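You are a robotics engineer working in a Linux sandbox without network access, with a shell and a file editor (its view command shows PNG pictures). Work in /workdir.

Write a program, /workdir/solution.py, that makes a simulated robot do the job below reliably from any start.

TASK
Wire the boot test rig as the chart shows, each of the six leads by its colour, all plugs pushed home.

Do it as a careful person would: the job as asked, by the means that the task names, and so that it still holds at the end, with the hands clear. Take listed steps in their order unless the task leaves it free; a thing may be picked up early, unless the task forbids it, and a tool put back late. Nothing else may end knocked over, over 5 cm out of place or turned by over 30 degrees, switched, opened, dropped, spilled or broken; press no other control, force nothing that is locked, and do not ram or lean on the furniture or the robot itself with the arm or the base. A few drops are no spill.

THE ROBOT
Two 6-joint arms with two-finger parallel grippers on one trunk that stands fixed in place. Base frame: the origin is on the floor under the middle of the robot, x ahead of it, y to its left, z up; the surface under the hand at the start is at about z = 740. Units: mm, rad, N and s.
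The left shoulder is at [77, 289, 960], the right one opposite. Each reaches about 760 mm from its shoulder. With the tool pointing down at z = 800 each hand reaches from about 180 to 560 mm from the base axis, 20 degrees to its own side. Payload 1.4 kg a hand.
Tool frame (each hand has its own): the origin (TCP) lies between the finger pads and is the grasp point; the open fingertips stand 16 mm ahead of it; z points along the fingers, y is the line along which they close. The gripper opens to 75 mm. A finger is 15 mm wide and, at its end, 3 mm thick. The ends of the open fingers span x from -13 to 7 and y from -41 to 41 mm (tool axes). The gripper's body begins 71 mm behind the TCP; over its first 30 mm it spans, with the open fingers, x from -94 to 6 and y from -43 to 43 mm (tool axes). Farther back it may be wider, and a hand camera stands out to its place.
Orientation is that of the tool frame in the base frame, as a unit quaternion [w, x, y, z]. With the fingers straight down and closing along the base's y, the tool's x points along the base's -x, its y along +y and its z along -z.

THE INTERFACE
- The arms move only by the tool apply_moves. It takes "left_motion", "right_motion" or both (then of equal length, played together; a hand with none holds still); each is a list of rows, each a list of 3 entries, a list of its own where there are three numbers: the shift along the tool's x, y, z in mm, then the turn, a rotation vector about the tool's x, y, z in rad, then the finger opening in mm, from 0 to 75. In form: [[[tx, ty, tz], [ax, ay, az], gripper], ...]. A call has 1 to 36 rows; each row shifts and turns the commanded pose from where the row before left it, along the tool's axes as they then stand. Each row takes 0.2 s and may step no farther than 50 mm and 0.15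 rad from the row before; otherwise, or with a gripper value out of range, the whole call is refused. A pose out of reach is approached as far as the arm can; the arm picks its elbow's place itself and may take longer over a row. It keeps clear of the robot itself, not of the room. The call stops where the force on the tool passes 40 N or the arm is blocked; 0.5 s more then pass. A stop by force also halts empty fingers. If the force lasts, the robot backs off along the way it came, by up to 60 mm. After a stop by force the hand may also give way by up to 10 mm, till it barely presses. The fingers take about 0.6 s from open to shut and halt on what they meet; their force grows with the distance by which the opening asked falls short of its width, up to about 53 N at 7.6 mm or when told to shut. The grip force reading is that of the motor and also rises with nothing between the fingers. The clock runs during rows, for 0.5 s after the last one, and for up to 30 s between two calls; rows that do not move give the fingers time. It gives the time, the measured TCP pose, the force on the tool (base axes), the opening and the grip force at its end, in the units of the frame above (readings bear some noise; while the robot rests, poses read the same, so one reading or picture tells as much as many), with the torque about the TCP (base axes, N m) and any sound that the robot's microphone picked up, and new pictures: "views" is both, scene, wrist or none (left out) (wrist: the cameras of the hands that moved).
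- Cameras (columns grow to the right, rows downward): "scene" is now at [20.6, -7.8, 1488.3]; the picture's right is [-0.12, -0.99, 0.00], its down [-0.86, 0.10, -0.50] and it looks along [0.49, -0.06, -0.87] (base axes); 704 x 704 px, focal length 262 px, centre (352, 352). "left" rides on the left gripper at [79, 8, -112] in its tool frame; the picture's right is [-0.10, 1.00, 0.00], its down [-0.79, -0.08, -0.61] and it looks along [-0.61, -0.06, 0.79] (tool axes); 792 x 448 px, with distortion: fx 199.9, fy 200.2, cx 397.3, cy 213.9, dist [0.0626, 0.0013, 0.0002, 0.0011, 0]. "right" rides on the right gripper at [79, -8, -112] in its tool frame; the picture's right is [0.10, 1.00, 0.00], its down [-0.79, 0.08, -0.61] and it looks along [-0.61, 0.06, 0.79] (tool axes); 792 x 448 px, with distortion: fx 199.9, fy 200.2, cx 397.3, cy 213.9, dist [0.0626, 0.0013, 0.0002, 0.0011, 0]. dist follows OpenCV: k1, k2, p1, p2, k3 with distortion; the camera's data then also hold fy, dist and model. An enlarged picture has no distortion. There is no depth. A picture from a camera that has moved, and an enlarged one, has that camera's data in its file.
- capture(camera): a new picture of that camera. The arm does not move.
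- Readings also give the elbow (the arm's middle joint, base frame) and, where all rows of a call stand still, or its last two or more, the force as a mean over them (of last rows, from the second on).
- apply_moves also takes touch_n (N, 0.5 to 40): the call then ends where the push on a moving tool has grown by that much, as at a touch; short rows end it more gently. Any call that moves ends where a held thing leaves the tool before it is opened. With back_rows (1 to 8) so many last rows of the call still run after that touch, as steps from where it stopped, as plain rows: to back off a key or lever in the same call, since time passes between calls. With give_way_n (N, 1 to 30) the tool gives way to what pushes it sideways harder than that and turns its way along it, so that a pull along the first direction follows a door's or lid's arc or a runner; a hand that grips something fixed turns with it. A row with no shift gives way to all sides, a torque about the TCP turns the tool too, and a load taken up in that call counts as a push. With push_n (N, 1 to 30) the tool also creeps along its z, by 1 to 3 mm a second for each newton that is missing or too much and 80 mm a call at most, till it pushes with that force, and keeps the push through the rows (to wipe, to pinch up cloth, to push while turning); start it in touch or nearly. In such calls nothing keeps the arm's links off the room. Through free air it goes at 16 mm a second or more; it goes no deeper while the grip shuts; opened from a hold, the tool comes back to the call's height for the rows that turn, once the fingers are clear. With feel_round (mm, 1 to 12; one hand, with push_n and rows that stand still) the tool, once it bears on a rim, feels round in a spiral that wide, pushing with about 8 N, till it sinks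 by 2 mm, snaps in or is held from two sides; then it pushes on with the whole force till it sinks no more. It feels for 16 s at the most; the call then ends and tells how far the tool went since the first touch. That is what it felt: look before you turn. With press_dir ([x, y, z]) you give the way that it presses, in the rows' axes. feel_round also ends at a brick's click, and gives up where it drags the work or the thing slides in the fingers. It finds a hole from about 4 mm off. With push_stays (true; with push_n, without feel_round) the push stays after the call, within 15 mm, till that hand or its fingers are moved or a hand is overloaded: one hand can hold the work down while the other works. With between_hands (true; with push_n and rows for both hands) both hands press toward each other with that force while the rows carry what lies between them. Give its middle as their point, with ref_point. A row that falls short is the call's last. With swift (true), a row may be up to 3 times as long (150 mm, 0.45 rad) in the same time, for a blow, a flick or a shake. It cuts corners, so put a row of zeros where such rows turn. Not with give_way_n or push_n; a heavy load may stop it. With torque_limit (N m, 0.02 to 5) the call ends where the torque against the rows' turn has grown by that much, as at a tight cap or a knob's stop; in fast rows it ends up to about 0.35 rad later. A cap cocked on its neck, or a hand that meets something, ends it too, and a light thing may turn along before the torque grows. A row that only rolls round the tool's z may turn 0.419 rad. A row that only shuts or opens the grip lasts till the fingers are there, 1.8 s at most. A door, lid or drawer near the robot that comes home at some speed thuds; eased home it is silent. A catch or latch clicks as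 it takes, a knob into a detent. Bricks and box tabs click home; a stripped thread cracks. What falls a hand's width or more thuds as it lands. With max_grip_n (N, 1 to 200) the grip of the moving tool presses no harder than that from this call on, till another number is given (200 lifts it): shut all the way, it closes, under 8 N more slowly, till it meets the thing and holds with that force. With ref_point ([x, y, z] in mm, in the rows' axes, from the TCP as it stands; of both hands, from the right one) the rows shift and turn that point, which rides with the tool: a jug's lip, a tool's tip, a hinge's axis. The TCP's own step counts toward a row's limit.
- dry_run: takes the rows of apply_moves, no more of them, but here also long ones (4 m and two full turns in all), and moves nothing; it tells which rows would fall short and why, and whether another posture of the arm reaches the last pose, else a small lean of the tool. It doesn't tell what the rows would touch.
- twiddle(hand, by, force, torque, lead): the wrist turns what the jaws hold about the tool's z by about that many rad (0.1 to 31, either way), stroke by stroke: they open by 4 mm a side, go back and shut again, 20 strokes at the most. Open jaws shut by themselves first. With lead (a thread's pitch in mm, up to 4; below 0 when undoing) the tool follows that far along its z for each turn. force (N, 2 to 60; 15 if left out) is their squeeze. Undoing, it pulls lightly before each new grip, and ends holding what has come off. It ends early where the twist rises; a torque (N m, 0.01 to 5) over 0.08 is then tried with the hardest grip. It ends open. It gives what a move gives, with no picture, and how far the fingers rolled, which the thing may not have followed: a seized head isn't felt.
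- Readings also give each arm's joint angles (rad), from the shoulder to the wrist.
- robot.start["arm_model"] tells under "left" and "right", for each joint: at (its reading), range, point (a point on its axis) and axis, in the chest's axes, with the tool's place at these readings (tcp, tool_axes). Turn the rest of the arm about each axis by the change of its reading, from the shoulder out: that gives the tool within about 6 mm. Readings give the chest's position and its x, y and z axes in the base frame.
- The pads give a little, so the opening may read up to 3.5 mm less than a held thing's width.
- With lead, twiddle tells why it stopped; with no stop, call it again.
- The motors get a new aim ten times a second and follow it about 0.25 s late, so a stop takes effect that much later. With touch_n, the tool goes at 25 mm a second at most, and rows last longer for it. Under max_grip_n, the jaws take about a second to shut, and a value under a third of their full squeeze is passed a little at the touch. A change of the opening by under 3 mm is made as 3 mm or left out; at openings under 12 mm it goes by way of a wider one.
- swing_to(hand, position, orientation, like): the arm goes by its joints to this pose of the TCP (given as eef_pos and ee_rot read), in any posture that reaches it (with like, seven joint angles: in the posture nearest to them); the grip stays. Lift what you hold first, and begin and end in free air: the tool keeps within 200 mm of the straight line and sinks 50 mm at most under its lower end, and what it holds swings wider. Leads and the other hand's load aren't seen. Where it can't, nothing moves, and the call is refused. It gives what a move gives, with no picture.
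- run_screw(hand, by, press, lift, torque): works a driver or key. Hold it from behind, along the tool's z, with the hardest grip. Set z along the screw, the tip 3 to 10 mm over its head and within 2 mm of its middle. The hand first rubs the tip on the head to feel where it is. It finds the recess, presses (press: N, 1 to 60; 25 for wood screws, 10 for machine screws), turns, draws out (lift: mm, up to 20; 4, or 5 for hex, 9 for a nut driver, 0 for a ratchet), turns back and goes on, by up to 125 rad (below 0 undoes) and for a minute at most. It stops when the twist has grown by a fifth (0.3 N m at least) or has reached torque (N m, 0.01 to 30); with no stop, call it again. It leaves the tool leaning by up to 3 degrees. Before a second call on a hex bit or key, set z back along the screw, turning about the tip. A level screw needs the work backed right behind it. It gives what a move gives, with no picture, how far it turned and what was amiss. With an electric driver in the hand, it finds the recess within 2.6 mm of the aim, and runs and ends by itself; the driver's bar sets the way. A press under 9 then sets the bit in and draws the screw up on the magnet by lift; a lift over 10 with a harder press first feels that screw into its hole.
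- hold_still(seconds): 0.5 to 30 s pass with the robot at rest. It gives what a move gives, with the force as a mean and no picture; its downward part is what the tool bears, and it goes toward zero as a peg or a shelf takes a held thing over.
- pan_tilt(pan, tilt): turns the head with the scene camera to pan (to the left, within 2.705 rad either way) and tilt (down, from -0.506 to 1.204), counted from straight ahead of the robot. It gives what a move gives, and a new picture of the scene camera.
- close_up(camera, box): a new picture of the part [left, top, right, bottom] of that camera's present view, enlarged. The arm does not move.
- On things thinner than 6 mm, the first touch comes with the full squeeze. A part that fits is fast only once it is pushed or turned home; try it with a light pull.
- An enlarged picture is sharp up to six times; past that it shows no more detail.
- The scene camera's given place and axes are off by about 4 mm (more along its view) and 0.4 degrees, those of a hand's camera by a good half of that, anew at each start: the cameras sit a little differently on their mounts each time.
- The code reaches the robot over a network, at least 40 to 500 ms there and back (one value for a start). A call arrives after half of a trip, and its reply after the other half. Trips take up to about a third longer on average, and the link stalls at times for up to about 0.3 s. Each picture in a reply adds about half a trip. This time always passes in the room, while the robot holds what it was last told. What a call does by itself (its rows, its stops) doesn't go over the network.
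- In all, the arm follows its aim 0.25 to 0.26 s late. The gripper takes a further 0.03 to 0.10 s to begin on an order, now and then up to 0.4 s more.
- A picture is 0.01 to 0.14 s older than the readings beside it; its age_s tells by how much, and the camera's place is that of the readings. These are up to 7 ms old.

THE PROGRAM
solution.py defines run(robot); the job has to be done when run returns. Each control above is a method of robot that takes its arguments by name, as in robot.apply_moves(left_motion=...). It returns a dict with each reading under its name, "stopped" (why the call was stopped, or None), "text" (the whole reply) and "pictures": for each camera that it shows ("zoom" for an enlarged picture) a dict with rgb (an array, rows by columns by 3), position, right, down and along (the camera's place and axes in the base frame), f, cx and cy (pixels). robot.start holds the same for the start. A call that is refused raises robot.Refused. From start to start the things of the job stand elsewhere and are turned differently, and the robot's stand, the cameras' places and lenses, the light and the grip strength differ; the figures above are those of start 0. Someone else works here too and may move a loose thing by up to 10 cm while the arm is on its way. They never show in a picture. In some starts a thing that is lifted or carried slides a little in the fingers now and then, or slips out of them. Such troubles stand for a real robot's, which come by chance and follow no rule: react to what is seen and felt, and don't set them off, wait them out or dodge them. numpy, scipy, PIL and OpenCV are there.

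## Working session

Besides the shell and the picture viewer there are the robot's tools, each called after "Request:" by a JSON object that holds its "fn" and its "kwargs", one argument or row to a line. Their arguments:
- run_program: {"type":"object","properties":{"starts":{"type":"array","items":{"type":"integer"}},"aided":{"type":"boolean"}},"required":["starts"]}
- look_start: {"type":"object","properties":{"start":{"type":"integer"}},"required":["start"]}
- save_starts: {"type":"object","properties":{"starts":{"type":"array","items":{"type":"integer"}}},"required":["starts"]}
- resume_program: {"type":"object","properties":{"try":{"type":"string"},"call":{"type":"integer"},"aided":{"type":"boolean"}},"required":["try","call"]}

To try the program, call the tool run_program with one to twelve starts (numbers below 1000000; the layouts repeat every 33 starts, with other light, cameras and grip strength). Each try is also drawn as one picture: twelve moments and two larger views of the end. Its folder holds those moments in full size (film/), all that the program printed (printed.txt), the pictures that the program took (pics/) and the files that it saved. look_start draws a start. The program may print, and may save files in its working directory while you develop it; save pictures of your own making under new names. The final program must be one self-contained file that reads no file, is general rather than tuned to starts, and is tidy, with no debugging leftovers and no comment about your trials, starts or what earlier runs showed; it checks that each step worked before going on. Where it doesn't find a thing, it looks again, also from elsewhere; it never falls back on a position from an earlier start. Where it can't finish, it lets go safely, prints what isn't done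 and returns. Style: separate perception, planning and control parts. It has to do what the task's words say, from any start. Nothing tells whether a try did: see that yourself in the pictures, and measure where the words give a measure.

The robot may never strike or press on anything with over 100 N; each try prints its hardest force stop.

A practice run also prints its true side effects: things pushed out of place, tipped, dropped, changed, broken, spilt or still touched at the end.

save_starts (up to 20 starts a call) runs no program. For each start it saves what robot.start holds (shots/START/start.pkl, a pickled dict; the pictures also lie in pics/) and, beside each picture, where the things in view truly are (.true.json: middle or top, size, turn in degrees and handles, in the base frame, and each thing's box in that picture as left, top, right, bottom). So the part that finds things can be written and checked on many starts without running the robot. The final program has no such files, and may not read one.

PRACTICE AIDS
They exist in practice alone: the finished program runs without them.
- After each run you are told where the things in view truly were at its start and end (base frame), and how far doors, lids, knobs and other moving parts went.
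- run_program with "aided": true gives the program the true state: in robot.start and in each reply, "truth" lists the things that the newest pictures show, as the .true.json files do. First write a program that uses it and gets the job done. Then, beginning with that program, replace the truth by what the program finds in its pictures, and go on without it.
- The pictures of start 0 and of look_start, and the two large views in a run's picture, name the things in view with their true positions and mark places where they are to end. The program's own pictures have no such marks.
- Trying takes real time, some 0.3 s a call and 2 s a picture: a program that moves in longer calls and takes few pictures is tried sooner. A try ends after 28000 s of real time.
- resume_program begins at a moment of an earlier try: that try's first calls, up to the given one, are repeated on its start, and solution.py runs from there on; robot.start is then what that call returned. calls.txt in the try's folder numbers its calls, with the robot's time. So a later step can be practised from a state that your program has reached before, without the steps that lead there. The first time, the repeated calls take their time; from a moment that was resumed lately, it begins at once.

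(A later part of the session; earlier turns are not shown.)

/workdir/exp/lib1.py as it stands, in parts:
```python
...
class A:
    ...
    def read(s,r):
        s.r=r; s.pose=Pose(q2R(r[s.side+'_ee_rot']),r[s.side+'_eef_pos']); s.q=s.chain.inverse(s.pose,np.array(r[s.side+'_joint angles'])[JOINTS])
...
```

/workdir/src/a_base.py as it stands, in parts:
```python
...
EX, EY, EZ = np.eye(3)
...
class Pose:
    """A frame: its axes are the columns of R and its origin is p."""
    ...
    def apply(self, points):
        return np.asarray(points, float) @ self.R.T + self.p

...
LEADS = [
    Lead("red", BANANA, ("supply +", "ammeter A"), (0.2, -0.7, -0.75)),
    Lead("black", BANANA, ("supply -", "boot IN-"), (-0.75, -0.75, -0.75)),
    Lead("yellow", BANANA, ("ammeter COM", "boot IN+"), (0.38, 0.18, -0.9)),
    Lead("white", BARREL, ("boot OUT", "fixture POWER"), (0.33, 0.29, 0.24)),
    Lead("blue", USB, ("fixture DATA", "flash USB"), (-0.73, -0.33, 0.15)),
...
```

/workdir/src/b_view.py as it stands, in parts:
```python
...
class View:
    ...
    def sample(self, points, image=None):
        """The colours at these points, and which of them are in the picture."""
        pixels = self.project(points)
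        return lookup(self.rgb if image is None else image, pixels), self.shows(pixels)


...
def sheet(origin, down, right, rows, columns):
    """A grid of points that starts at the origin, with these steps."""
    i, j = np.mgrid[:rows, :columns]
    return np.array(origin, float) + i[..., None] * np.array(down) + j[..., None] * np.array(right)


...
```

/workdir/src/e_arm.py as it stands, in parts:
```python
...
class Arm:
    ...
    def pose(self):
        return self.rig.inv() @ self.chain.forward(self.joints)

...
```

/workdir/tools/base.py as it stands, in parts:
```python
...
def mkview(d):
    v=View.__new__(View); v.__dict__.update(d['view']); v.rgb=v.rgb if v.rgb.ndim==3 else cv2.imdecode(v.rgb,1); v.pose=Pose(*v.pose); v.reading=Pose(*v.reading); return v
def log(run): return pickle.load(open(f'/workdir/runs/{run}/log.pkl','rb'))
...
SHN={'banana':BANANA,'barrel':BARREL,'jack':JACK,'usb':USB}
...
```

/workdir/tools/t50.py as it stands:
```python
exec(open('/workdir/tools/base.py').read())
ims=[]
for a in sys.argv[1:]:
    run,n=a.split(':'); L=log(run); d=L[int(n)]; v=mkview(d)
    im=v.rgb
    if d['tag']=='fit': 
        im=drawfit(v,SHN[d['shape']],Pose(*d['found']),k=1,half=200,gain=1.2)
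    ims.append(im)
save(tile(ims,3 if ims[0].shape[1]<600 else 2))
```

View /workdir/view/a.png

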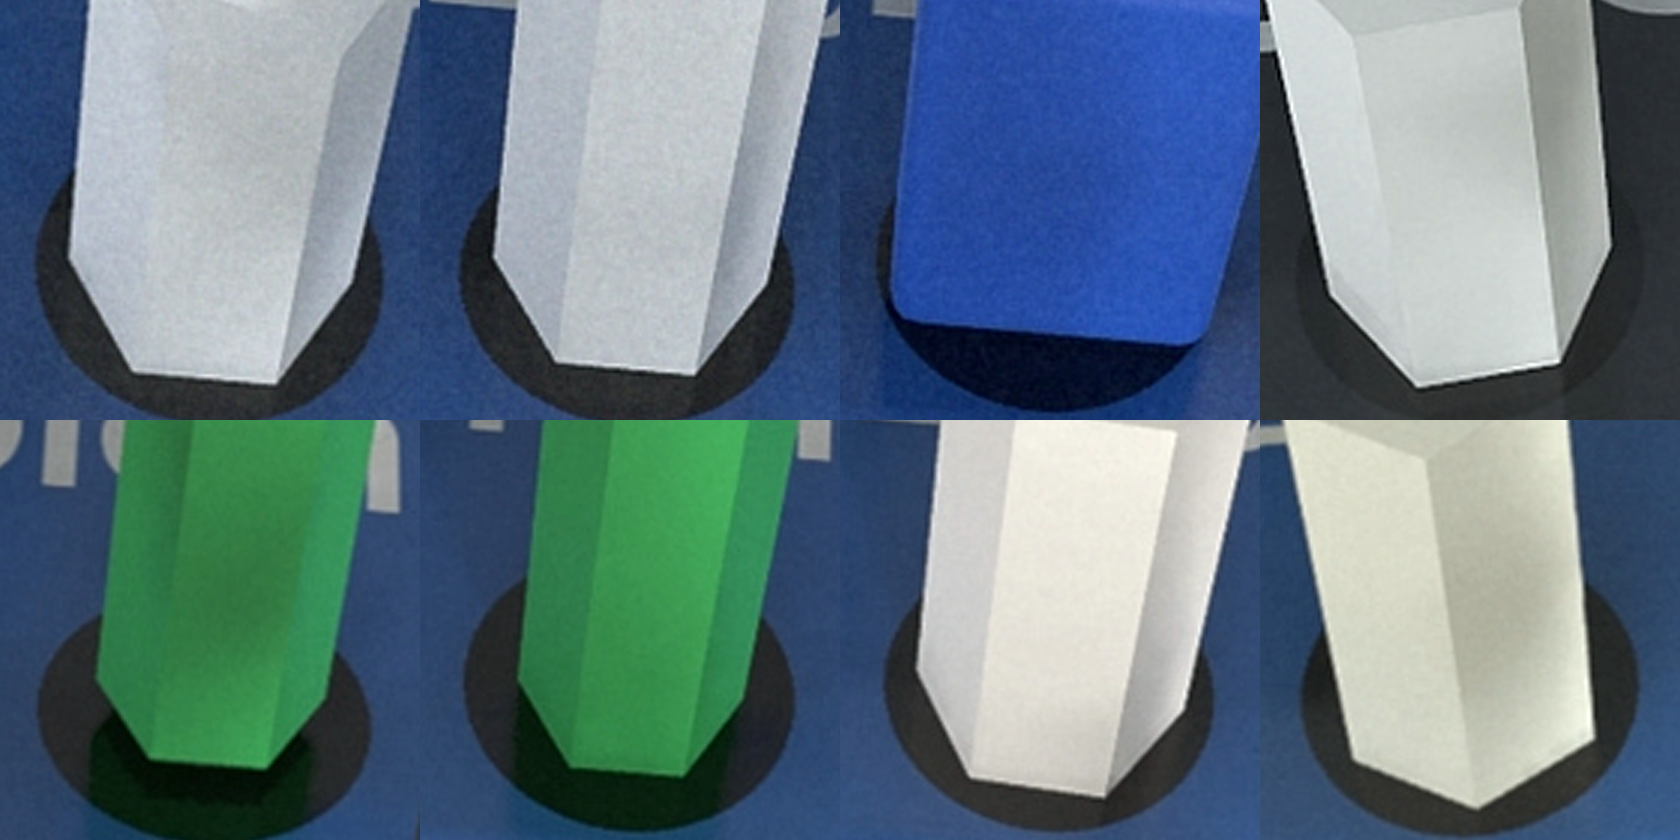

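View /workdir/view/m.png

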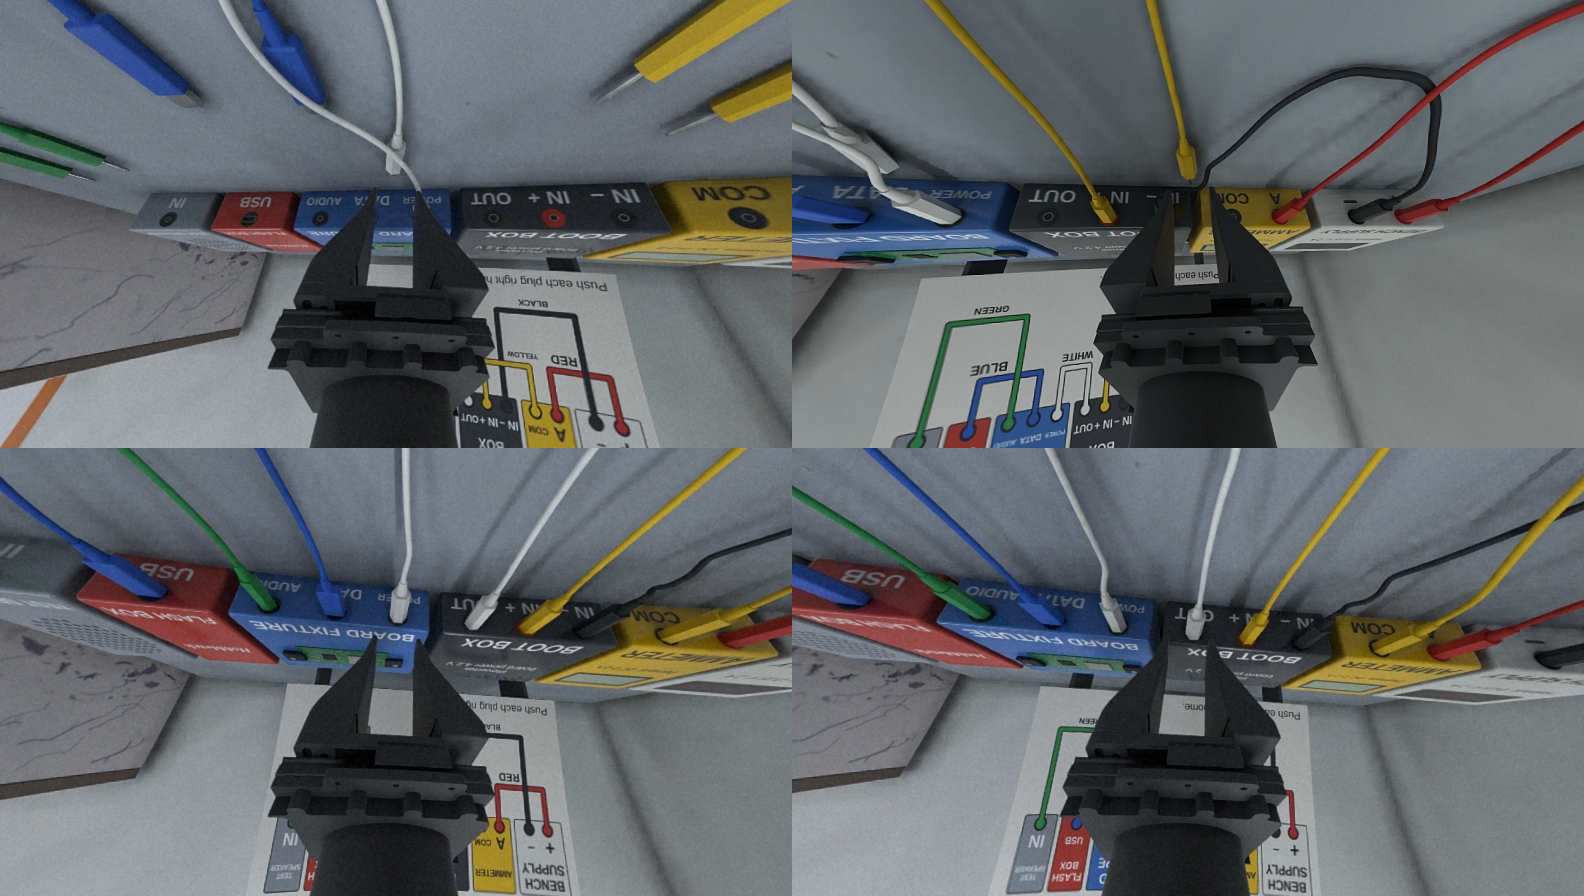

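```bash
cd /workdir && awk '/== yellow at \[-53.39/,/FAILED/' runs/018_start29/trace.txt | cut -c1-150; awk '/== blue at \[-111.58/,/FAILED/' runs/018_start21/trace.txt | cut -c1-150;  awk '/== white at \[-80.05/,/FAILED/' runs/018_start21/trace.txt | cut -c1-150
```

```text
== yellow at [-53.39 103.71] yaw 16 sc 1.04 left cost -0.59 tilt 30 back False -> ammeter COM
    look#77 t=253.6 ok=True p=[-74.6   97.18 129.54] corr=[ 0.05 -1.49  1.06] [-0.29 -0.08 -0.01] w=28.3
    look#78 t=257.2 ok=True p=[-73.01  96.73  47.88] corr=[ 0.75  0.13 -0.22] [0.09 0.07 0.05] w=28.3
    fit#79 banana m=0.97 p=[-57.07 103.08   6.49] d=[-3.71  0.41  0.43] [-12.5   -0.23   0.72]
    shut [ 3.46 -2.43  2.18] 12.5 [-0.8, 0.4, 2.1]
    look#80 t=269.4 ok=True p=[-84.82  90.77  42.  ] corr=[-0.09 -0.11  0.49] [ 0.08  0.05 -0.09] w=12.5
    fit#81 banana m=0.90 p=[-65.56  97.85  31.54] d=[ 1.03 -0.18  1.33] [ 5.96 -0.54 -0.48]
    look#82 t=273.6 ok=True p=[-60.73 123.95  45.49] corr=[-1.37 -0.63  0.13] [-0.21 -0.34 -0.32] w=12.5
    fit#83 banana m=0.93 p=[-40.22 122.26  34.1 ] d=[ 0.27  0.01 -0.51] [ 0.39  1.51 -0.12]
    look#85 t=277.4 ok=True p=[-53.8  124.86  42.11] corr=[-0.48  0.39 -0.65] [ 0.03  0.12 -0.12] w=12.5
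      tip err [-17.72 -39.03  -4.4 ] [-5.44  2.8  -4.87]
    look#87 t=280.4 ok=True p=[-52.39 125.07  41.72] corr=[ 0.03 -0.23  0.26] [-0.07  0.03  0.08] w=12.5
      tip err [-16.3  -38.85  -4.77] [-5.31  2.78 -4.98]
    look#89 t=283.4 ok=True p=[-52.19 125.24  41.55] corr=[-0.13 -0.01  0.  ] [-0.   -0.14 -0.08] w=12.5
      tip err [-16.03 -38.79  -4.7 ] [-5.28  2.41 -5.17]
    look#91 t=286.5 ok=True p=[-52.14 125.38  42.46] corr=[-0.01 -0.04  0.02] [ 0.01  0.11 -0.07] w=12.5
      tip err [-15.98 -38.69  -3.78] [-5.28  2.39 -5.23]
    look#93 t=289.4 ok=True p=[-52.25 125.46  42.85] corr=[ 0.09  0.04 -0.03] [ 0.04 -0.14  0.17] w=12.5
      tip err [-16.09 -38.6   -3.38] [-5.3   2.38 -5.21]
    look#95 t=292.5 ok=True p=[-52.25 125.58  42.99] corr=[ 0.06 -0.06  0.  ] [-0.03  0.07  0.01] w=12.5
      tip err [-16.1  -38.48  -3.29] [-5.34  2.44 -5.2 ]
    look#97 t=295.4 ok=True p=[-52.12 125.58  43.16] corr=[ 0.07  0.08 -0.01] [ 0.01 -0.01 -0.02] w=12.5
      tip err [-15.98 -38.43  -3.13] [-5.36  2.45 -5.11]
    look#99 t=298.4 ok=True p=[-51.6  125.39  42.83] corr=[0.11 0.   0.22] [ 0.05  0.03 -0.11] w=12.5
      tip err [-15.51 -38.57  -3.65] [-5.22  2.75 -5.08]
    look#101 t=301.4 ok=True p=[-51.85 125.54  42.33] corr=[0.06 0.03 0.03] [-0.09 -0.08  0.11] w=12.5
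      tip err [-15.74 -38.38  -4.1 ] [-5.31  2.67 -4.97]
    look#103 t=304.4 ok=True p=[-52.2  125.66  41.96] corr=[-0.33 -0.04 -0.01] [ 0.03 -0.03 -0.01] w=12.5
      tip err [-16.06 -38.27  -4.36] [-5.14  2.5  -5.06]
  FAILED Failed("the pin doesn't find the socket") 
== blue at [-111.58 -268.5 ] yaw -72 sc 0.95 right cost 0.34 tilt 30 back False -> flash USB
    look#200 t=692.6 ok=True p=[-121.85 -245.96  127.6 ] corr=[-5.17  0.81 -1.76] [-0.02 -0.18 -0.04] w=30.8
    look#201 t=697.5 ok=True p=[-117.11 -245.67   49.12] corr=[-0.22  0.34  0.09] [ 0.28  0.39 -0.23] w=30.8
    fit#202 usb m=0.87 p=[-110.69 -268.65    3.31] d=[ 0.42  0.8  -1.19] [0.15 1.78 0.16]
    shut [-4.24 -2.05  2.52] 15.4 [-1.9, -0.2, 5.2]
    look#203 t=710.3 ok=True p=[-121.97 -249.34   41.57] corr=[0.36 0.26 0.17] [ 0.05 -0.07 -0.  ] w=15.1
    fit#204 usb m=0.88 p=[-115.4  -268.76   30.38] d=[-0.86 -0.11  2.67] [-0.04  5.82 -0.  ]
    look#205 t=717.5 ok=True p=[ -50.66 -251.8    44.87] corr=[ 0.49 -1.91  1.2 ] [-0.61 -0.17  0.08] w=15.1
    fit#206 usb m=0.81 p=[ -29.17 -251.48   36.19] d=[-0.07  0.05  0.27] [ 0.56 -0.63  0.08]
    look#208 t=721.5 ok=True p=[ -33.02 -251.05   42.17] corr=[ 0.02 -0.68 -0.28] [-0.    0.05  0.07] w=15.1
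      tip err [-2.66 -0.86 -0.81] [-0.19  0.01 -0.11]
    push 2 tip=[   0.   -250.76   34.46] rot=[0.08 0.39 0.16] f=[-6.7, 0.0, 0.7]
    push 7 tip=[   2.79 -250.17   34.94] rot=[0.29 0.32 0.29] f=[-11.7, -0.8, 2.7]
    look#209 t=725.7 ok=True p=[ -28.56 -250.78   43.9 ] corr=[-1.03 -0.14 -0.17] [-0.17  0.09  0.01] w=15.1
      tip err [ 1.74 -0.33  0.72] [0.11 0.4  0.3 ]
    fit#210 usb m=0.84 p=[  -7.76 -250.3    34.91] d=[-0.5   0.08  0.12] [-1.72  0.36  0.13]
    look#212 t=733.4 ok=True p=[ -30.32 -249.75   43.27] corr=[0.91 0.09 0.28] [ 0.18 -0.1  -0.07] w=15.1
      tip err [-0.35  0.91  0.73] [ 0.09 -0.3   0.15]
    push 2 tip=[  -0.34 -249.4    34.69] rot=[0.22 0.99 0.52] f=[-8.3, -0.9, 2.5]
    push 7 tip=[   2.23 -249.44   35.26] rot=[0.45 0.48 0.52] f=[-9.2, -0.2, 0.2]
    look#213 t=737.7 ok=True p=[ -28.85 -250.46   43.67] corr=[-1.23 -0.11 -0.54] [-0.15 -0.05  0.06] w=15.1
      tip err [1.   0.46 0.74] [0.3  0.43 0.58]
    fit#214 usb m=0.74 p=[  -7.99 -249.72   34.82] d=[ 0.01 -0.08  0.01] [ 0.02  0.01 -0.08]
    look#216 t=745.4 ok=True p=[ -30.23 -250.2    43.71] corr=[1.62 0.06 0.58] [ 0.04  0.11 -0.02] w=15.1
      tip err [-0.36  0.45  0.82] [0.22 0.4  0.19]
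    push 2 tip=[   0.32 -249.61   34.72] rot=[0.34 0.59 0.28] f=[-7.5, 0.1, 2.9]
    push 7 tip=[   3.2  -249.87   35.01] rot=[0.31 0.45 0.32] f=[-11.8, -1.0, 3.1]
    look#217 t=749.6 ok=True p=[ -28.09 -250.64   43.76] corr=[-1.42 -0.05 -0.17] [-0.07  0.18  0.1 ] w=15.1
      tip err [1.75 0.12 0.75] [0.23 0.63 0.42]
    fit#218 usb m=0.81 p=[  -7.   -249.96   34.57] d=[ 0.25 -0.03 -0.28] [-0.09  0.23 -0.08]
    look#220 t=757.4 ok=True p=[ -30.27 -250.27   43.14] corr=[ 1.22 -0.05  0.01] [ 0.06 -0.27 -0.22] w=15.1
      tip err [0.   0.28 0.43] [ 0.14 -0.31 -0.02]
    push 2 tip=[   0.58 -250.23   34.43] rot=[0.38 0.89 0.38] f=[-8.0, -0.9, 1.8]
    push 7 tip=[   3.26 -249.92   34.52] rot=[0.33 0.6  0.41] f=[-11.7, -1.1, 2.5]
    look#221 t=761.5 ok=True p=[ -28.15 -250.76   43.8 ] corr=[-1.28 -0.03  0.09] [0.03 0.38 0.16] w=15.1
      tip err [1.92 0.14 0.42] [0.36 0.98 0.57]
    fit#222 usb m=0.87 p=[  -7.22 -249.98   34.68] d=[-0.15 -0.02  0.1 ] [-0.01 -0.08 -0.06]
    look#224 t=769.4 ok=True p=[ -30.75 -250.31   43.25] corr=[1.1  0.24 0.12] [ 0.04 -0.5  -0.07] w=15.1
      tip err [-0.64  0.21  0.57] [ 0.07 -0.23 -0.04]
    push 2 tip=[   0.89 -249.96   34.68] rot=[0.27 0.69 0.49] f=[-7.8, -0.8, 2.5]
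    push 7 tip=[   2.68 -249.92   34.72] rot=[0.27 0.61 0.4 ] f=[-13.4, -0.5, 2.3]
    look#225 t=773.6 ok=True p=[ -28.47 -250.63   43.77] corr=[-1.18  0.08 -0.07] [-0.05  0.24  0.12] w=15.1
      tip err [1.45 0.21 0.52] [0.22 0.85 0.53]
    fit#226 usb m=0.83 p=[  -7.42 -249.87   34.68] d=[ 0.12 -0.01  0.02] [ 0.   -0.13 -0.04]
    look#228 t=781.3 ok=True p=[ -30.78 -251.74   43.41] corr=[ 1.08  0.18 -0.15] [ 0.02 -0.19 -0.05] w=15.1
      tip err [-0.61 -1.3   0.55] [ 0.1   0.06 -0.24]
    push 2 tip=[  -0.55 -251.14   34.41] rot=[0.05 0.82 0.32] f=[-8.0, 0.2, 3.2]
    push 7 tip=[   2.62 -249.97   34.93] rot=[0.4  0.31 0.36] f=[-10.0, 0.4, 2.5]
    look#229 t=785.5 ok=True p=[ -28.61 -251.21   43.63] corr=[-1.11 -0.44 -0.28] [-0.13  0.12 -0.03] w=15.1
      tip err [ 1.49 -0.45  0.58] [0.27 0.44 0.32]
    fit#230 usb m=0.82 p=[  -7.45 -250.38   34.67] d=[0.06 0.12 0.01] [-0.25 -0.1   0.27]
    look#232 t=793.3 ok=True p=[ -30.96 -250.71   43.51] corr=[1.12 0.33 0.38] [ 0.16 -0.08  0.08] w=15.1
      tip err [-0.76 -0.    0.6 ] [0.51 0.13 0.04]
    push 2 tip=[   0.98 -249.64   34.27] rot=[0.33 0.42 0.31] f=[-7.8, -0.9, 3.3]
    push 7 tip=[   2.88 -249.42   35.06] rot=[0.29 0.36 0.34] f=[-12.8, -0.7, 2.5]
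    look#233 t=797.4 ok=True p=[ -28.46 -250.71   43.63] corr=[-1.18 -0.46 -0.45] [-0.02  0.12  0.06] w=15.1
      tip err [1.68 0.15 0.54] [0.26 0.48 0.4 ]
    fit#234 usb m=0.82 p=[  -7.4  -250.02   34.63] d=[-0.08 -0.1   0.02] [ 0.21  0.03 -0.18]
    look#236 t=805.1 ok=True p=[ -30.88 -250.98   43.44] corr=[1.21 0.52 0.47] [-0.1  -0.17 -0.12] w=15.1
      tip err [-0.73 -0.45  0.63] [-0.22 -0.02  0.03]
    push 2 tip=[   0.72 -250.19   34.46] rot=[-0.17  0.52  0.24] f=[-6.5, -0.1, 3.0]
    push 7 tip=[   2.83 -250.12   34.89] rot=[0.08 0.34 0.25] f=[-12.9, -0.2, 3.0]
    look#237 t=809.3 ok=True p=[ -28.32 -251.08   43.72] corr=[-1.06 -0.27 -0.16] [0.02 0.3  0.03] w=15.1
      tip err [ 1.72 -0.38  0.57] [0.1  0.65 0.28]
    fit#238 usb m=0.84 p=[  -7.28 -250.33   34.65] d=[-0.    0.09 -0.02] [-0.13  0.01  0.18]
    look#240 t=817.0 ok=True p=[ -30.55 -250.27   43.29] corr=[ 1.34 -0.04  0.11] [ 0.09 -0.25 -0.07] w=15.1
      tip err [-0.38  0.3   0.57] [-0.05 -0.2  -0.02]
    push 2 tip=[   1.31 -250.13   34.44] rot=[0.12 0.45 0.23] f=[-7.8, -0.5, 2.9]
    push 7 tip=[   3.   -249.77   35.01] rot=[0.1  0.4  0.28] f=[-12.6, -0.1, 1.7]
    look#241 t=821.3 ok=True p=[ -28.6  -250.43   43.64] corr=[-1.52  0.09 -0.41] [-0.02  0.06  0.08] w=15.1
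      tip err [1.47 0.36 0.57] [0.08 0.46 0.35]
    fit#242 usb m=0.81 p=[  -7.15 -249.79   34.53] d=[ 0.38 -0.1  -0.1 ] [ 0.06 -0.16 -0.27]
    look#244 t=829.0 ok=True p=[ -30.55 -250.44   43.51] corr=[1.44 0.12 0.98] [-0.    0.06  0.01] w=15.1
      tip err [-0.07  0.19  0.46] [0.3  0.12 0.01]
    push 2 tip=[   0.92 -249.48   34.83] rot=[-0.02  0.54  0.23] f=[-6.8, 0.1, 3.2]
    push 7 tip=[   3.27 -249.64   35.1 ] rot=[0.17 0.25 0.34] f=[-13.2, 0.7, 2.2]
    look#245 t=833.3 ok=True p=[ -28.58 -250.51   43.46] corr=[-1.4  -0.08 -0.76] [-0.08 -0.22 -0.12] w=15.1
      tip err [1.91 0.2  0.45] [0.09 0.03 0.22]
    fit#246 usb m=0.80 p=[  -7.21 -249.91   34.49] d=[-0.12 -0.08  0.03] [0.08 0.02 0.04]
  FAILED Failed("the pin doesn't find the socket") 
== white at [-80.05 -26.33] yaw 20 sc 1.09 left cost 0.70 tilt 30 back False -> boot OUT
    look#3 t=19.5 ok=True p=[-93.53  -8.63 120.41] corr=[ 8.22 24.9  -7.11] [3.42 3.41 1.94] w=28.6
    look#4 t=24.0 ok=True p=[-103.95  -35.17   47.97] corr=[-0.98  3.6   0.66] [-0.37 -0.06 -0.18] w=28.6
    fit#5 barrel m=0.81 p=[-83.1  -27.49   5.76] d=[-3.26 -0.05 -0.31] [ 0.02 -0.23  0.77]
    shut [-1.11  0.36  1.27] 12.3 [-2.3, 1.0, 3.4]
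    look#6 t=32.1 ok=True p=[-107.26  -32.77   35.85] corr=[-0.01  0.14 -0.91] [ 0.13  0.17 -0.08] w=12.3
    fit#7 barrel m=0.87 p=[-86.57 -24.89  23.41] d=[-0.65 -0.26 -1.21] [-0.25 -0.14 -0.16]
    look#8 t=36.9 ok=True p=[-52.58  -5.04  48.53] corr=[-1.33 -5.62  1.37] [-0.29  0.5  -0.04] w=12.3
    fit#9 barrel m=0.88 p=[-30.62  -5.23  36.1 ] d=[-0.09 -0.07  0.18] [-0.11 -0.12  0.07]
    fit#10 barrel m=0.88 p=[-30.62  -5.23  36.1 ] d=[-0.1  -0.07  0.19] [-0.11 -0.12  0.07]
  FAILED Failed("the plug doesn't show between the fingers") 
```

```bash
cd /workdir && python tools/t50.py 018_start29:78 018_start29:80 018_start29:82 018_start29:103 018_start21:8 018_start21:245; cat > tools/t53.py <<'E'
exec(open('/workdir/tools/base.py').read())
for run in sys.argv[1:]:
    L=log(run); last=None; res={}
    for n,d in enumerate(L):
        if d['tag']=='look': last=d
        if d['tag']=='fit' and d['match']>0.58:
            v=mkview(d); room=mkview(last).rgb[:150]; pose=Pose(*d['found'])
            body=v.sample(pose.apply(sheet((-36,-2,2),4*EX,2*EY,7,3)))[0]
            own,rm=(np.log(np.median(c.reshape(-1,3),0)+8) for c in (body,room))
            diff=own-rm-np.array([l.tint for l in LEADS]); s=6*diff.var(1)+diff.mean(1)**2; o=np.argsort(s)
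            if s[o[1]]-s[o[0]]<0.25 or LEADS[o[0]].shape is not SHN[d['shape']]: print(run,n,d['shape'],LEADS[o[0]].name,LEADS[o[1]].name,s[o[:2]],own-rm,own,rm)
E
python tools/t53.py 018_start0 018_start14 018_start21 018_start29; grep -h -A8 -E "^== blue" runs/018_start0/trace.txt | head -0; for s in 0 14 21 29; do awk '/^==/{p=($2=="blue")} p && /push|snap|tip err/' runs/018_start$s/trace.txt | cut -c1-110 | tail -24; done
```

```text
018_start0 7 barrel white black [0.21 0.35] [-0.12 -0.16 -0.24] [4.55 4.59 4.61] [4.66 4.74 4.85]
018_start14 39 barrel white black [0.22 0.34] [-0.13 -0.17 -0.24] [4.63 4.61 4.54] [4.75 4.78 4.78]
018_start21 7 barrel white black [0.2  0.36] [-0.1  -0.16 -0.23] [4.72 4.72 4.6 ] [4.82 4.88 4.83]
018_start21 9 barrel white black [0.27 0.28] [-0.18 -0.23 -0.3 ] [4.76 4.76 4.65] [4.94 4.99 4.95]
018_start21 10 barrel white black [0.27 0.28] [-0.18 -0.23 -0.3 ] [4.76 4.76 4.65] [4.94 4.99 4.95]
018_start21 16 barrel white black [0.25 0.3 ] [-0.16 -0.21 -0.28] [4.72 4.72 4.6 ] [4.88 4.93 4.88]
018_start21 18 barrel white black [0.25 0.29] [-0.17 -0.21 -0.27] [4.75 4.77 4.66] [4.93 4.98 4.93]
018_start21 210 usb blue black [0.26 0.39] [-0.95 -0.82 -0.35] [3.96 4.13 4.57] [4.91 4.95 4.92]
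018_start21 214 usb blue black [0.22 0.44] [-0.96 -0.79 -0.32] [3.97 4.18 4.62] [4.93 4.97 4.94]
018_start21 222 usb blue black [0.21 0.42] [-0.89 -0.76 -0.28] [3.95 4.12 4.57] [4.84 4.88 4.85]
018_start21 226 usb blue black [0.24 0.44] [-0.98 -0.81 -0.34] [3.93 4.15 4.58] [4.91 4.96 4.92]
018_start21 234 usb blue black [0.23 0.43] [-0.94 -0.79 -0.31] [4.   4.19 4.64] [4.93 4.98 4.95]
018_start21 238 usb blue black [0.28 0.42] [-0.99 -0.85 -0.38] [3.9  4.09 4.54] [4.9  4.94 4.91]
018_start21 242 usb blue black [0.23 0.39] [-0.87 -0.76 -0.29] [4.04 4.2  4.64] [4.91 4.96 4.93]
    push 21 tip=[  11.94 -250.68   36.95] rot=[-0.03 -0.82 -0.18] f=[-22.6, -1.4, -1.3]
      tip err [-2.11  1.35  1.24] [-0.03  0.35  0.09]
      tip err [-1.73 -0.45 -0.91] [ 0.07  0.03 -0.22]
    push 2 tip=[   0.04 -120.72   34.21] rot=[-0.28  0.23  0.27] f=[-5.8, -1.1, 0.9]
    push 7 tip=[   3.23 -121.12   34.81] rot=[-0.4   0.05  0.17] f=[-10.3, -2.0, -0.2]
      tip err [2.05 0.18 0.09] [-0.22  0.29  0.23]
      tip err [-0.74 -2.37  0.71] [-0.26 -0.23 -0.  ]
      tip err [-0.86 -0.49  0.8 ] [-0.01 -0.27 -0.2 ]
    push 2 tip=[   0.38 -120.79   34.46] rot=[-0.53  0.3   0.5 ] f=[-6.1, -2.2, 2.4]
    push 7 tip=[   3.17 -121.22   34.96] rot=[-0.38  0.12  0.34] f=[-11.0, -2.1, 1.5]
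      tip err [1.96 0.01 0.77] [-0.3   0.33  0.34]
      tip err [ 1.56 -0.36  0.56] [ 0.02 -0.65 -0.11]
    push 2 tip=[   1.42 -121.48   34.46] rot=[-0.68  0.41  0.28] f=[-5.6, -1.6, 1.8]
    push 7 tip=[   2.78 -122.26   35.26] rot=[-0.66  0.38  0.22] f=[-10.7, -1.6, 1.1]
      tip err [ 1.55 -0.35  0.53] [-0.32  0.5   0.34]
      tip err [-1.69 -1.45  1.39] [-0.23 -0.17 -0.01]
      tip err [-2.97 -1.1   0.3 ] [-0.31 -0.11  0.08]
    push 2 tip=[  -0.54 -120.72   34.4 ] rot=[-0.25  0.23  0.42] f=[-5.0, -1.8, 0.3]
    push 7 tip=[   3.04 -121.59   35.14] rot=[-0.33  0.05  0.2 ] f=[-10.5, -1.5, 0.7]
      tip err [ 1.95 -0.22  0.45] [-0.19  0.29  0.34]
    push 11 tip=[   5.8  -120.97   35.14] rot=[-0.15 -0.05  0.23] f=[-14.8, -1.3, 0.8]
    push 16 tip=[   7.49 -122.02   35.75] rot=[-0.26 -0.18  0.21] f=[-21.8, -2.0, 2.1]
    !! right 385.9 ['heard: snap'] None
    push 21 tip=[  11.72 -122.73   36.8 ] rot=[-0.26 -0.72  0.13] f=[-21.6, -1.6, -1.3]
      tip err [-3.31  0.49 -0.72] [ 0.01 -0.01  0.12]
    push 2 tip=[   0.91 -249.     33.49] rot=[0.24 0.14 0.64] f=[-5.6, 0.2, 0.6]
    push 7 tip=[   4.23 -248.82   33.95] rot=[ 0.36 -0.03  0.57] f=[-10.7, -0.1, 0.5]
      tip err [ 2.94  0.45 -0.32] [0.17 0.1  0.53]
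    push 11 tip=[   5.76 -249.12   34.41] rot=[0.7 0.3 0.6] f=[-14.3, -1.2, 0.6]
    !! right 321.1 ['heard: snap'] None
    push 16 tip=[  11.7  -249.24   34.81] rot=[ 0.77 -0.23  0.35] f=[-18.2, -0.4, 0.0]
    push 21 tip=[  13.65 -249.28   35.38] rot=[ 0.96 -0.67  0.14] f=[-22.9, -1.3, -0.8]
      tip err [-3.99 -0.01 -0.84] [-0.09  0.    0.13]
    push 2 tip=[   0.71 -121.39   35.76] rot=[ 0.04 -0.12 -0.  ] f=[-6.8, -2.8, 0.9]
    push 7 tip=[   2.69 -121.11   35.75] rot=[-0.2   0.17 -0.17] f=[-11.3, -1.3, 3.0]
      tip err [ 0.82 -1.67  1.81] [-0.31  0.44 -0.03]
      tip err [-0.24  0.75  0.05] [-0.02 -0.07 -0.12]
    push 2 tip=[   1.82 -119.79   33.78] rot=[-0.17  0.64  0.3 ] f=[-6.0, -0.5, 1.3]
    push 7 tip=[   5.25 -119.76   34.15] rot=[-0.01  0.25  0.35] f=[-11.9, -2.2, 1.4]
      tip err [3.67 0.16 0.09] [-0.18  0.49  0.59]
    push 11 tip=[   6.03 -119.92   35.2 ] rot=[0.47 0.09 0.27] f=[-11.4, -1.4, -1.4]
    !! right 427.2 ['heard: snap'] None
    push 16 tip=[  10.45 -120.21   35.6 ] rot=[ 0.83 -0.45 -0.15] f=[-17.4, -0.9, -1.8]
    push 21 tip=[  11.79 -120.53   35.95] rot=[ 0.89 -0.79 -0.39] f=[-23.3, -1.6, -0.6]
      tip err [-0.73 -0.45  0.63] [-0.22 -0.02  0.03]
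    push 2 tip=[   0.72 -250.19   34.46] rot=[-0.17  0.52  0.24] f=[-6.5, -0.1, 3.0]
    push 7 tip=[   2.83 -250.12   34.89] rot=[0.08 0.34 0.25] f=[-12.9, -0.2, 3.0]
      tip err [ 1.72 -0.38  0.57] [0.1  0.65 0.28]
      tip err [-0.38  0.3   0.57] [-0.05 -0.2  -0.02]
    push 2 tip=[   1.31 -250.13   34.44] rot=[0.12 0.45 0.23] f=[-7.8, -0.5, 2.9]
    push 7 tip=[   3.   -249.77   35.01] rot=[0.1  0.4  0.28] f=[-12.6, -0.1, 1.7]
      tip err [1.47 0.36 0.57] [0.08 0.46 0.35]
      tip err [-0.07  0.19  0.46] [0.3  0.12 0.01]
    push 2 tip=[   0.92 -249.48   34.83] rot=[-0.02  0.54  0.23] f=[-6.8, 0.1, 3.2]
    push 7 tip=[   3.27 -249.64   35.1 ] rot=[0.17 0.25 0.34] f=[-13.2, 0.7, 2.2]
      tip err [1.91 0.2  0.45] [0.09 0.03 0.22]
      tip err [-0.76  0.4   0.3 ] [-0.11 -0.36 -0.01]
    push 2 tip=[  -0.07 -249.61   33.88] rot=[0.01 0.43 0.37] f=[-7.3, -1.2, 1.8]
    push 7 tip=[   2.29 -249.65   34.64] rot=[0.18 0.02 0.21] f=[-10.0, 0.3, 1.7]
      tip err [1.49 0.31 0.41] [0.2  0.41 0.17]
      tip err [-2.56 -0.15 -0.25] [ 0.28  0.02 -0.2 ]
    push 2 tip=[   0.71 -250.21   33.94] rot=[-0.    0.12  0.28] f=[-6.3, -0.2, 2.9]
    push 7 tip=[   3.68 -249.32   34.77] rot=[0.13 0.03 0.25] f=[-10.8, -0.7, 2.7]
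      tip err [2.4  0.04 0.37] [-0.05  0.13  0.27]
    push 11 tip=[   4.88 -250.17   34.61] rot=[0.24 0.13 0.12] f=[-14.9, -0.6, 1.7]
    push 16 tip=[   8.88 -250.46   35.02] rot=[ 0.12 -0.08  0.09] f=[-20.0, -0.9, 0.7]
    !! right 899.5 ['heard: snap'] None
    push 21 tip=[  12.21 -250.44   35.66] rot=[ 0.26 -0.61  0.02] f=[-21.5, 0.6, -0.2]
      tip err [-3.74 -3.82 -2.02] [ 0.16 -0.04 -0.42]
      tip err [-3.15  1.31 -0.31] [0.03 0.15 0.13]
    push 2 tip=[   1.68 -249.65   35.55] rot=[-0.02  0.27  0.27] f=[-5.8, -0.1, 0.5]
    push 7 tip=[   4.94 -249.2    36.14] rot=[0.08 0.31 0.61] f=[-12.5, -0.9, 2.2]
      tip err [3.21 0.35 1.75] [0.03 0.48 0.82]
    push 11 tip=[   6.27 -249.36   34.71] rot=[0.42 2.18 0.82] f=[-8.6, 0.3, 4.0]
    !! right 461.1 ['heard: snap'] None
    push 16 tip=[  10.34 -249.1    35.21] rot=[0.59 1.15 0.75] f=[-14.0, 0.1, -0.2]
    push 21 tip=[  11.73 -248.62   35.64] rot=[0.64 0.86 0.64] f=[-18.2, 0.0, -2.7]
      tip err [-2.67  0.18 -0.03] [-0.02 -0.06  0.61]
    push 2 tip=[   2.47 -118.93   35.22] rot=[0.17 0.05 0.41] f=[-6.9, -2.1, 0.1]
    push 7 tip=[   6.93 -118.72   35.52] rot=[ 0.21 -0.03  0.07] f=[-10.5, -0.9, 2.0]
      tip err [5.45 0.29 1.41] [0.   0.12 0.28]
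    !! right 608.5 ['heard: snap'] None
    push 11 tip=[   9.75 -119.56   35.04] rot=[ 0.37  1.   -0.08] f=[-7.4, 0.7, -1.0]
    push 16 tip=[  11.19 -119.5    35.31] rot=[ 0.52  0.7  -0.17] f=[-13.8, -0.4, -0.5]
```

View /workdir/view/m.png

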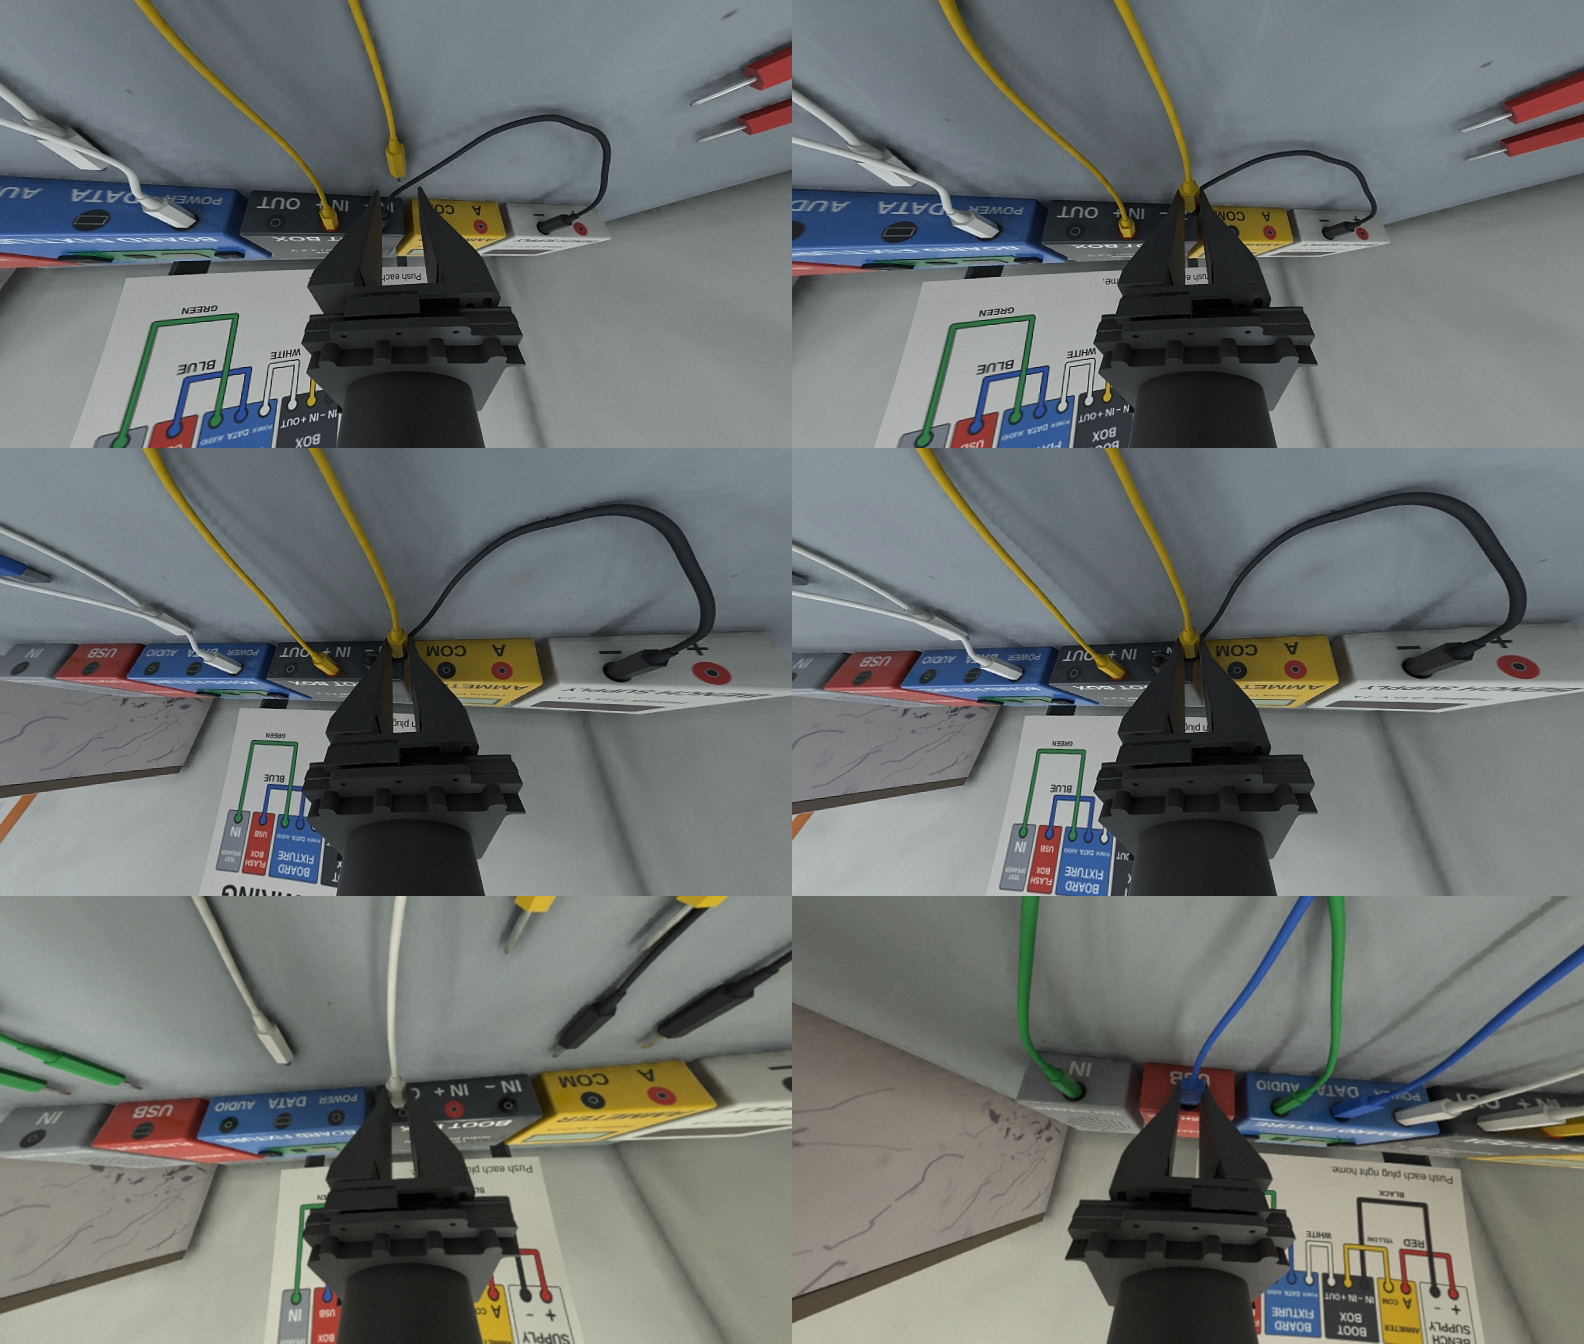

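```bash
cd /workdir && cp -r src old/src_018 && cat > solution.py <<'E'
def run(robot):
    r=robot.apply_moves(right_motion=[[[0,0,0],[0,0,0],0]]*3)
    print(r['stopped'],r['right_width'],r['right_wrist_force'],r['right_eef_pos'],robot.start['right_eef_pos'],robot.start['right_width'],r['time_s']-robot.start['time_s'])
E
```

```text
(no output)
```

Request:
{"fn": "resume_program", "kwargs": {
  "try": "018_start21",
  "call": 226
}}

```text
start 21: the program ran to its end; ended at 501 s after 1 calls; force stops 1, the hardest at 40 N; side effects: br green lead b is still touched; picture: runs/019_start21/film.png
truly, at the start (base frame, mm): red lead middle [319.0, 431.0, 742.0]; red plug middle [416.0, 418.0, 746.0], turned -115.0 degrees; red plug middle [390.0, 364.0, 746.0], turned -115.0 degrees; black lead middle [393.0, 221.0, 742.0]; black plug middle [487.0, 247.0, 746.0], turned -90.0 degrees; black plug middle [487.0, 187.0, 746.0], turned -90.0 degrees; yellow lead middle [315.0, 164.0, 742.0]; yellow plug middle [412.0, 179.0, 746.0], turned -99.0 degrees; yellow plug middle [403.0, 120.0, 746.0], turned -99.0 degrees; white lead middle [373.0, -28.0, 742.0]; white plug middle [447.0, 32.0, 746.0], turned -69.0 degrees; white plug middle [468.0, -24.0, 746.0], turned -69.0 degrees; blue lead middle [328.0, -121.0, 743.0]; blue plug middle [421.0, -141.0, 744.0], turned -120.0 degrees; blue plug middle [391.0, -192.0, 745.0], turned -121.0 degrees; green lead middle [399.0, -202.0, 742.0]
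truly, at the end (base frame, mm): red lead middle [444.0, 339.0, 758.0]; red plug middle [532.0, 405.0, 774.0], turned -90.0 degrees; red plug middle [532.0, 274.0, 774.0], turned -90.0 degrees; black lead middle [455.0, 257.0, 758.0]; black plug middle [532.0, 355.0, 774.0], turned -90.0 degrees; black plug middle [532.0, 158.0, 774.0], turned -90.0 degrees; yellow lead middle [443.0, 167.0, 759.0]; yellow plug middle [532.0, 226.0, 774.0], turned -90.0 degrees; yellow plug middle [532.0, 110.0, 774.0], turned -90.0 degrees; white lead middle [440.0, 30.0, 759.0]; white plug middle [529.0, 62.0, 774.0], turned -90.0 degrees; white plug middle [529.0, -3.0, 774.0], turned -90.0 degrees; blue lead middle [328.0, -121.0, 743.0]; blue plug middle [421.0, -141.0, 744.0], turned -120.0 degrees; blue plug middle [391.0, -192.0, 745.0], turned -121.0 degrees; green lead middle [402.0, -201.0, 742.0]
stopped in row 2 (right hand): the force on the tool passed its limit at 40 N (the readings are from after the stop); the commanded pose is now the measured one 10.1 [0.9, -0.4, 0.6] [486.5, -226.0, 753.2] [480.8, -227.7, 752.7] 28.0 1.1999999999999886
```

```bash
cd /workdir && cat > solution.py <<'E'
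def run(robot):
    def show(r): print(r['stopped'],r['right_width'],r['right_finger_force'],r['right_wrist_force'],r['right_eef_pos'],round(r['time_s']-robot.start['time_s'],1))
    show(robot.apply_moves(right_motion=[[[0,0,0],[0,0,0],0]]*3,max_grip_n=22))
    show(robot.apply_moves(right_motion=[[[-5,0,-10],[0,0,0],0]]*3))
    show(robot.apply_moves(right_motion=[[[0,0,0],[0,0,0],0]]*3,max_grip_n=200))
E
```

```text
(no output)
```

Request:
{"fn": "resume_program", "kwargs": {
  "try": "018_start21",
  "call": 226
}}

```text
start 21: the program ran to its end; ended at 505 s after 3 calls; force stops 0; side effects: br green lead b is still touched; picture: runs/020_start21/film.png
truly, at the start (base frame, mm): red lead middle [319.0, 431.0, 742.0]; red plug middle [416.0, 418.0, 746.0], turned -115.0 degrees; red plug middle [390.0, 364.0, 746.0], turned -115.0 degrees; black lead middle [393.0, 221.0, 742.0]; black plug middle [487.0, 247.0, 746.0], turned -90.0 degrees; black plug middle [487.0, 187.0, 746.0], turned -90.0 degrees; yellow lead middle [315.0, 164.0, 742.0]; yellow plug middle [412.0, 179.0, 746.0], turned -99.0 degrees; yellow plug middle [403.0, 120.0, 746.0], turned -99.0 degrees; white lead middle [373.0, -28.0, 742.0]; white plug middle [447.0, 32.0, 746.0], turned -69.0 degrees; white plug middle [468.0, -24.0, 746.0], turned -69.0 degrees; blue lead middle [328.0, -121.0, 743.0]; blue plug middle [421.0, -141.0, 744.0], turned -120.0 degrees; blue plug middle [391.0, -192.0, 745.0], turned -121.0 degrees; green lead middle [399.0, -202.0, 742.0]
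truly, at the end (base frame, mm): red lead middle [444.0, 339.0, 758.0]; red plug middle [532.0, 405.0, 774.0], turned -90.0 degrees; red plug middle [532.0, 274.0, 774.0], turned -90.0 degrees; black lead middle [455.0, 257.0, 758.0]; black plug middle [532.0, 355.0, 774.0], turned -90.0 degrees; black plug middle [532.0, 158.0, 774.0], turned -90.0 degrees; yellow lead middle [443.0, 167.0, 759.0]; yellow plug middle [532.0, 226.0, 774.0], turned -90.0 degrees; yellow plug middle [532.0, 110.0, 774.0], turned -90.0 degrees; white lead middle [440.0, 30.0, 759.0]; white plug middle [529.0, 62.0, 774.0], turned -90.0 degrees; white plug middle [529.0, -3.0, 774.0], turned -90.0 degrees; blue lead middle [328.0, -121.0, 743.0]; blue plug middle [421.0, -141.0, 744.0], turned -120.0 degrees; blue plug middle [391.0, -192.0, 745.0], turned -121.0 degrees; green lead middle [394.0, -202.0, 745.0]
None 10.6 28.8 [-2.8, -0.3, 4.5] [482.0, -226.2, 752.7] 2.4
None 10.6 29.1 [1.9, 0.8, -1.2] [474.1, -228.2, 763.6] 3.8
None 10.1 50.9 [0.8, 0.1, -1.5] [470.4, -228.5, 762.9] 5.2
```

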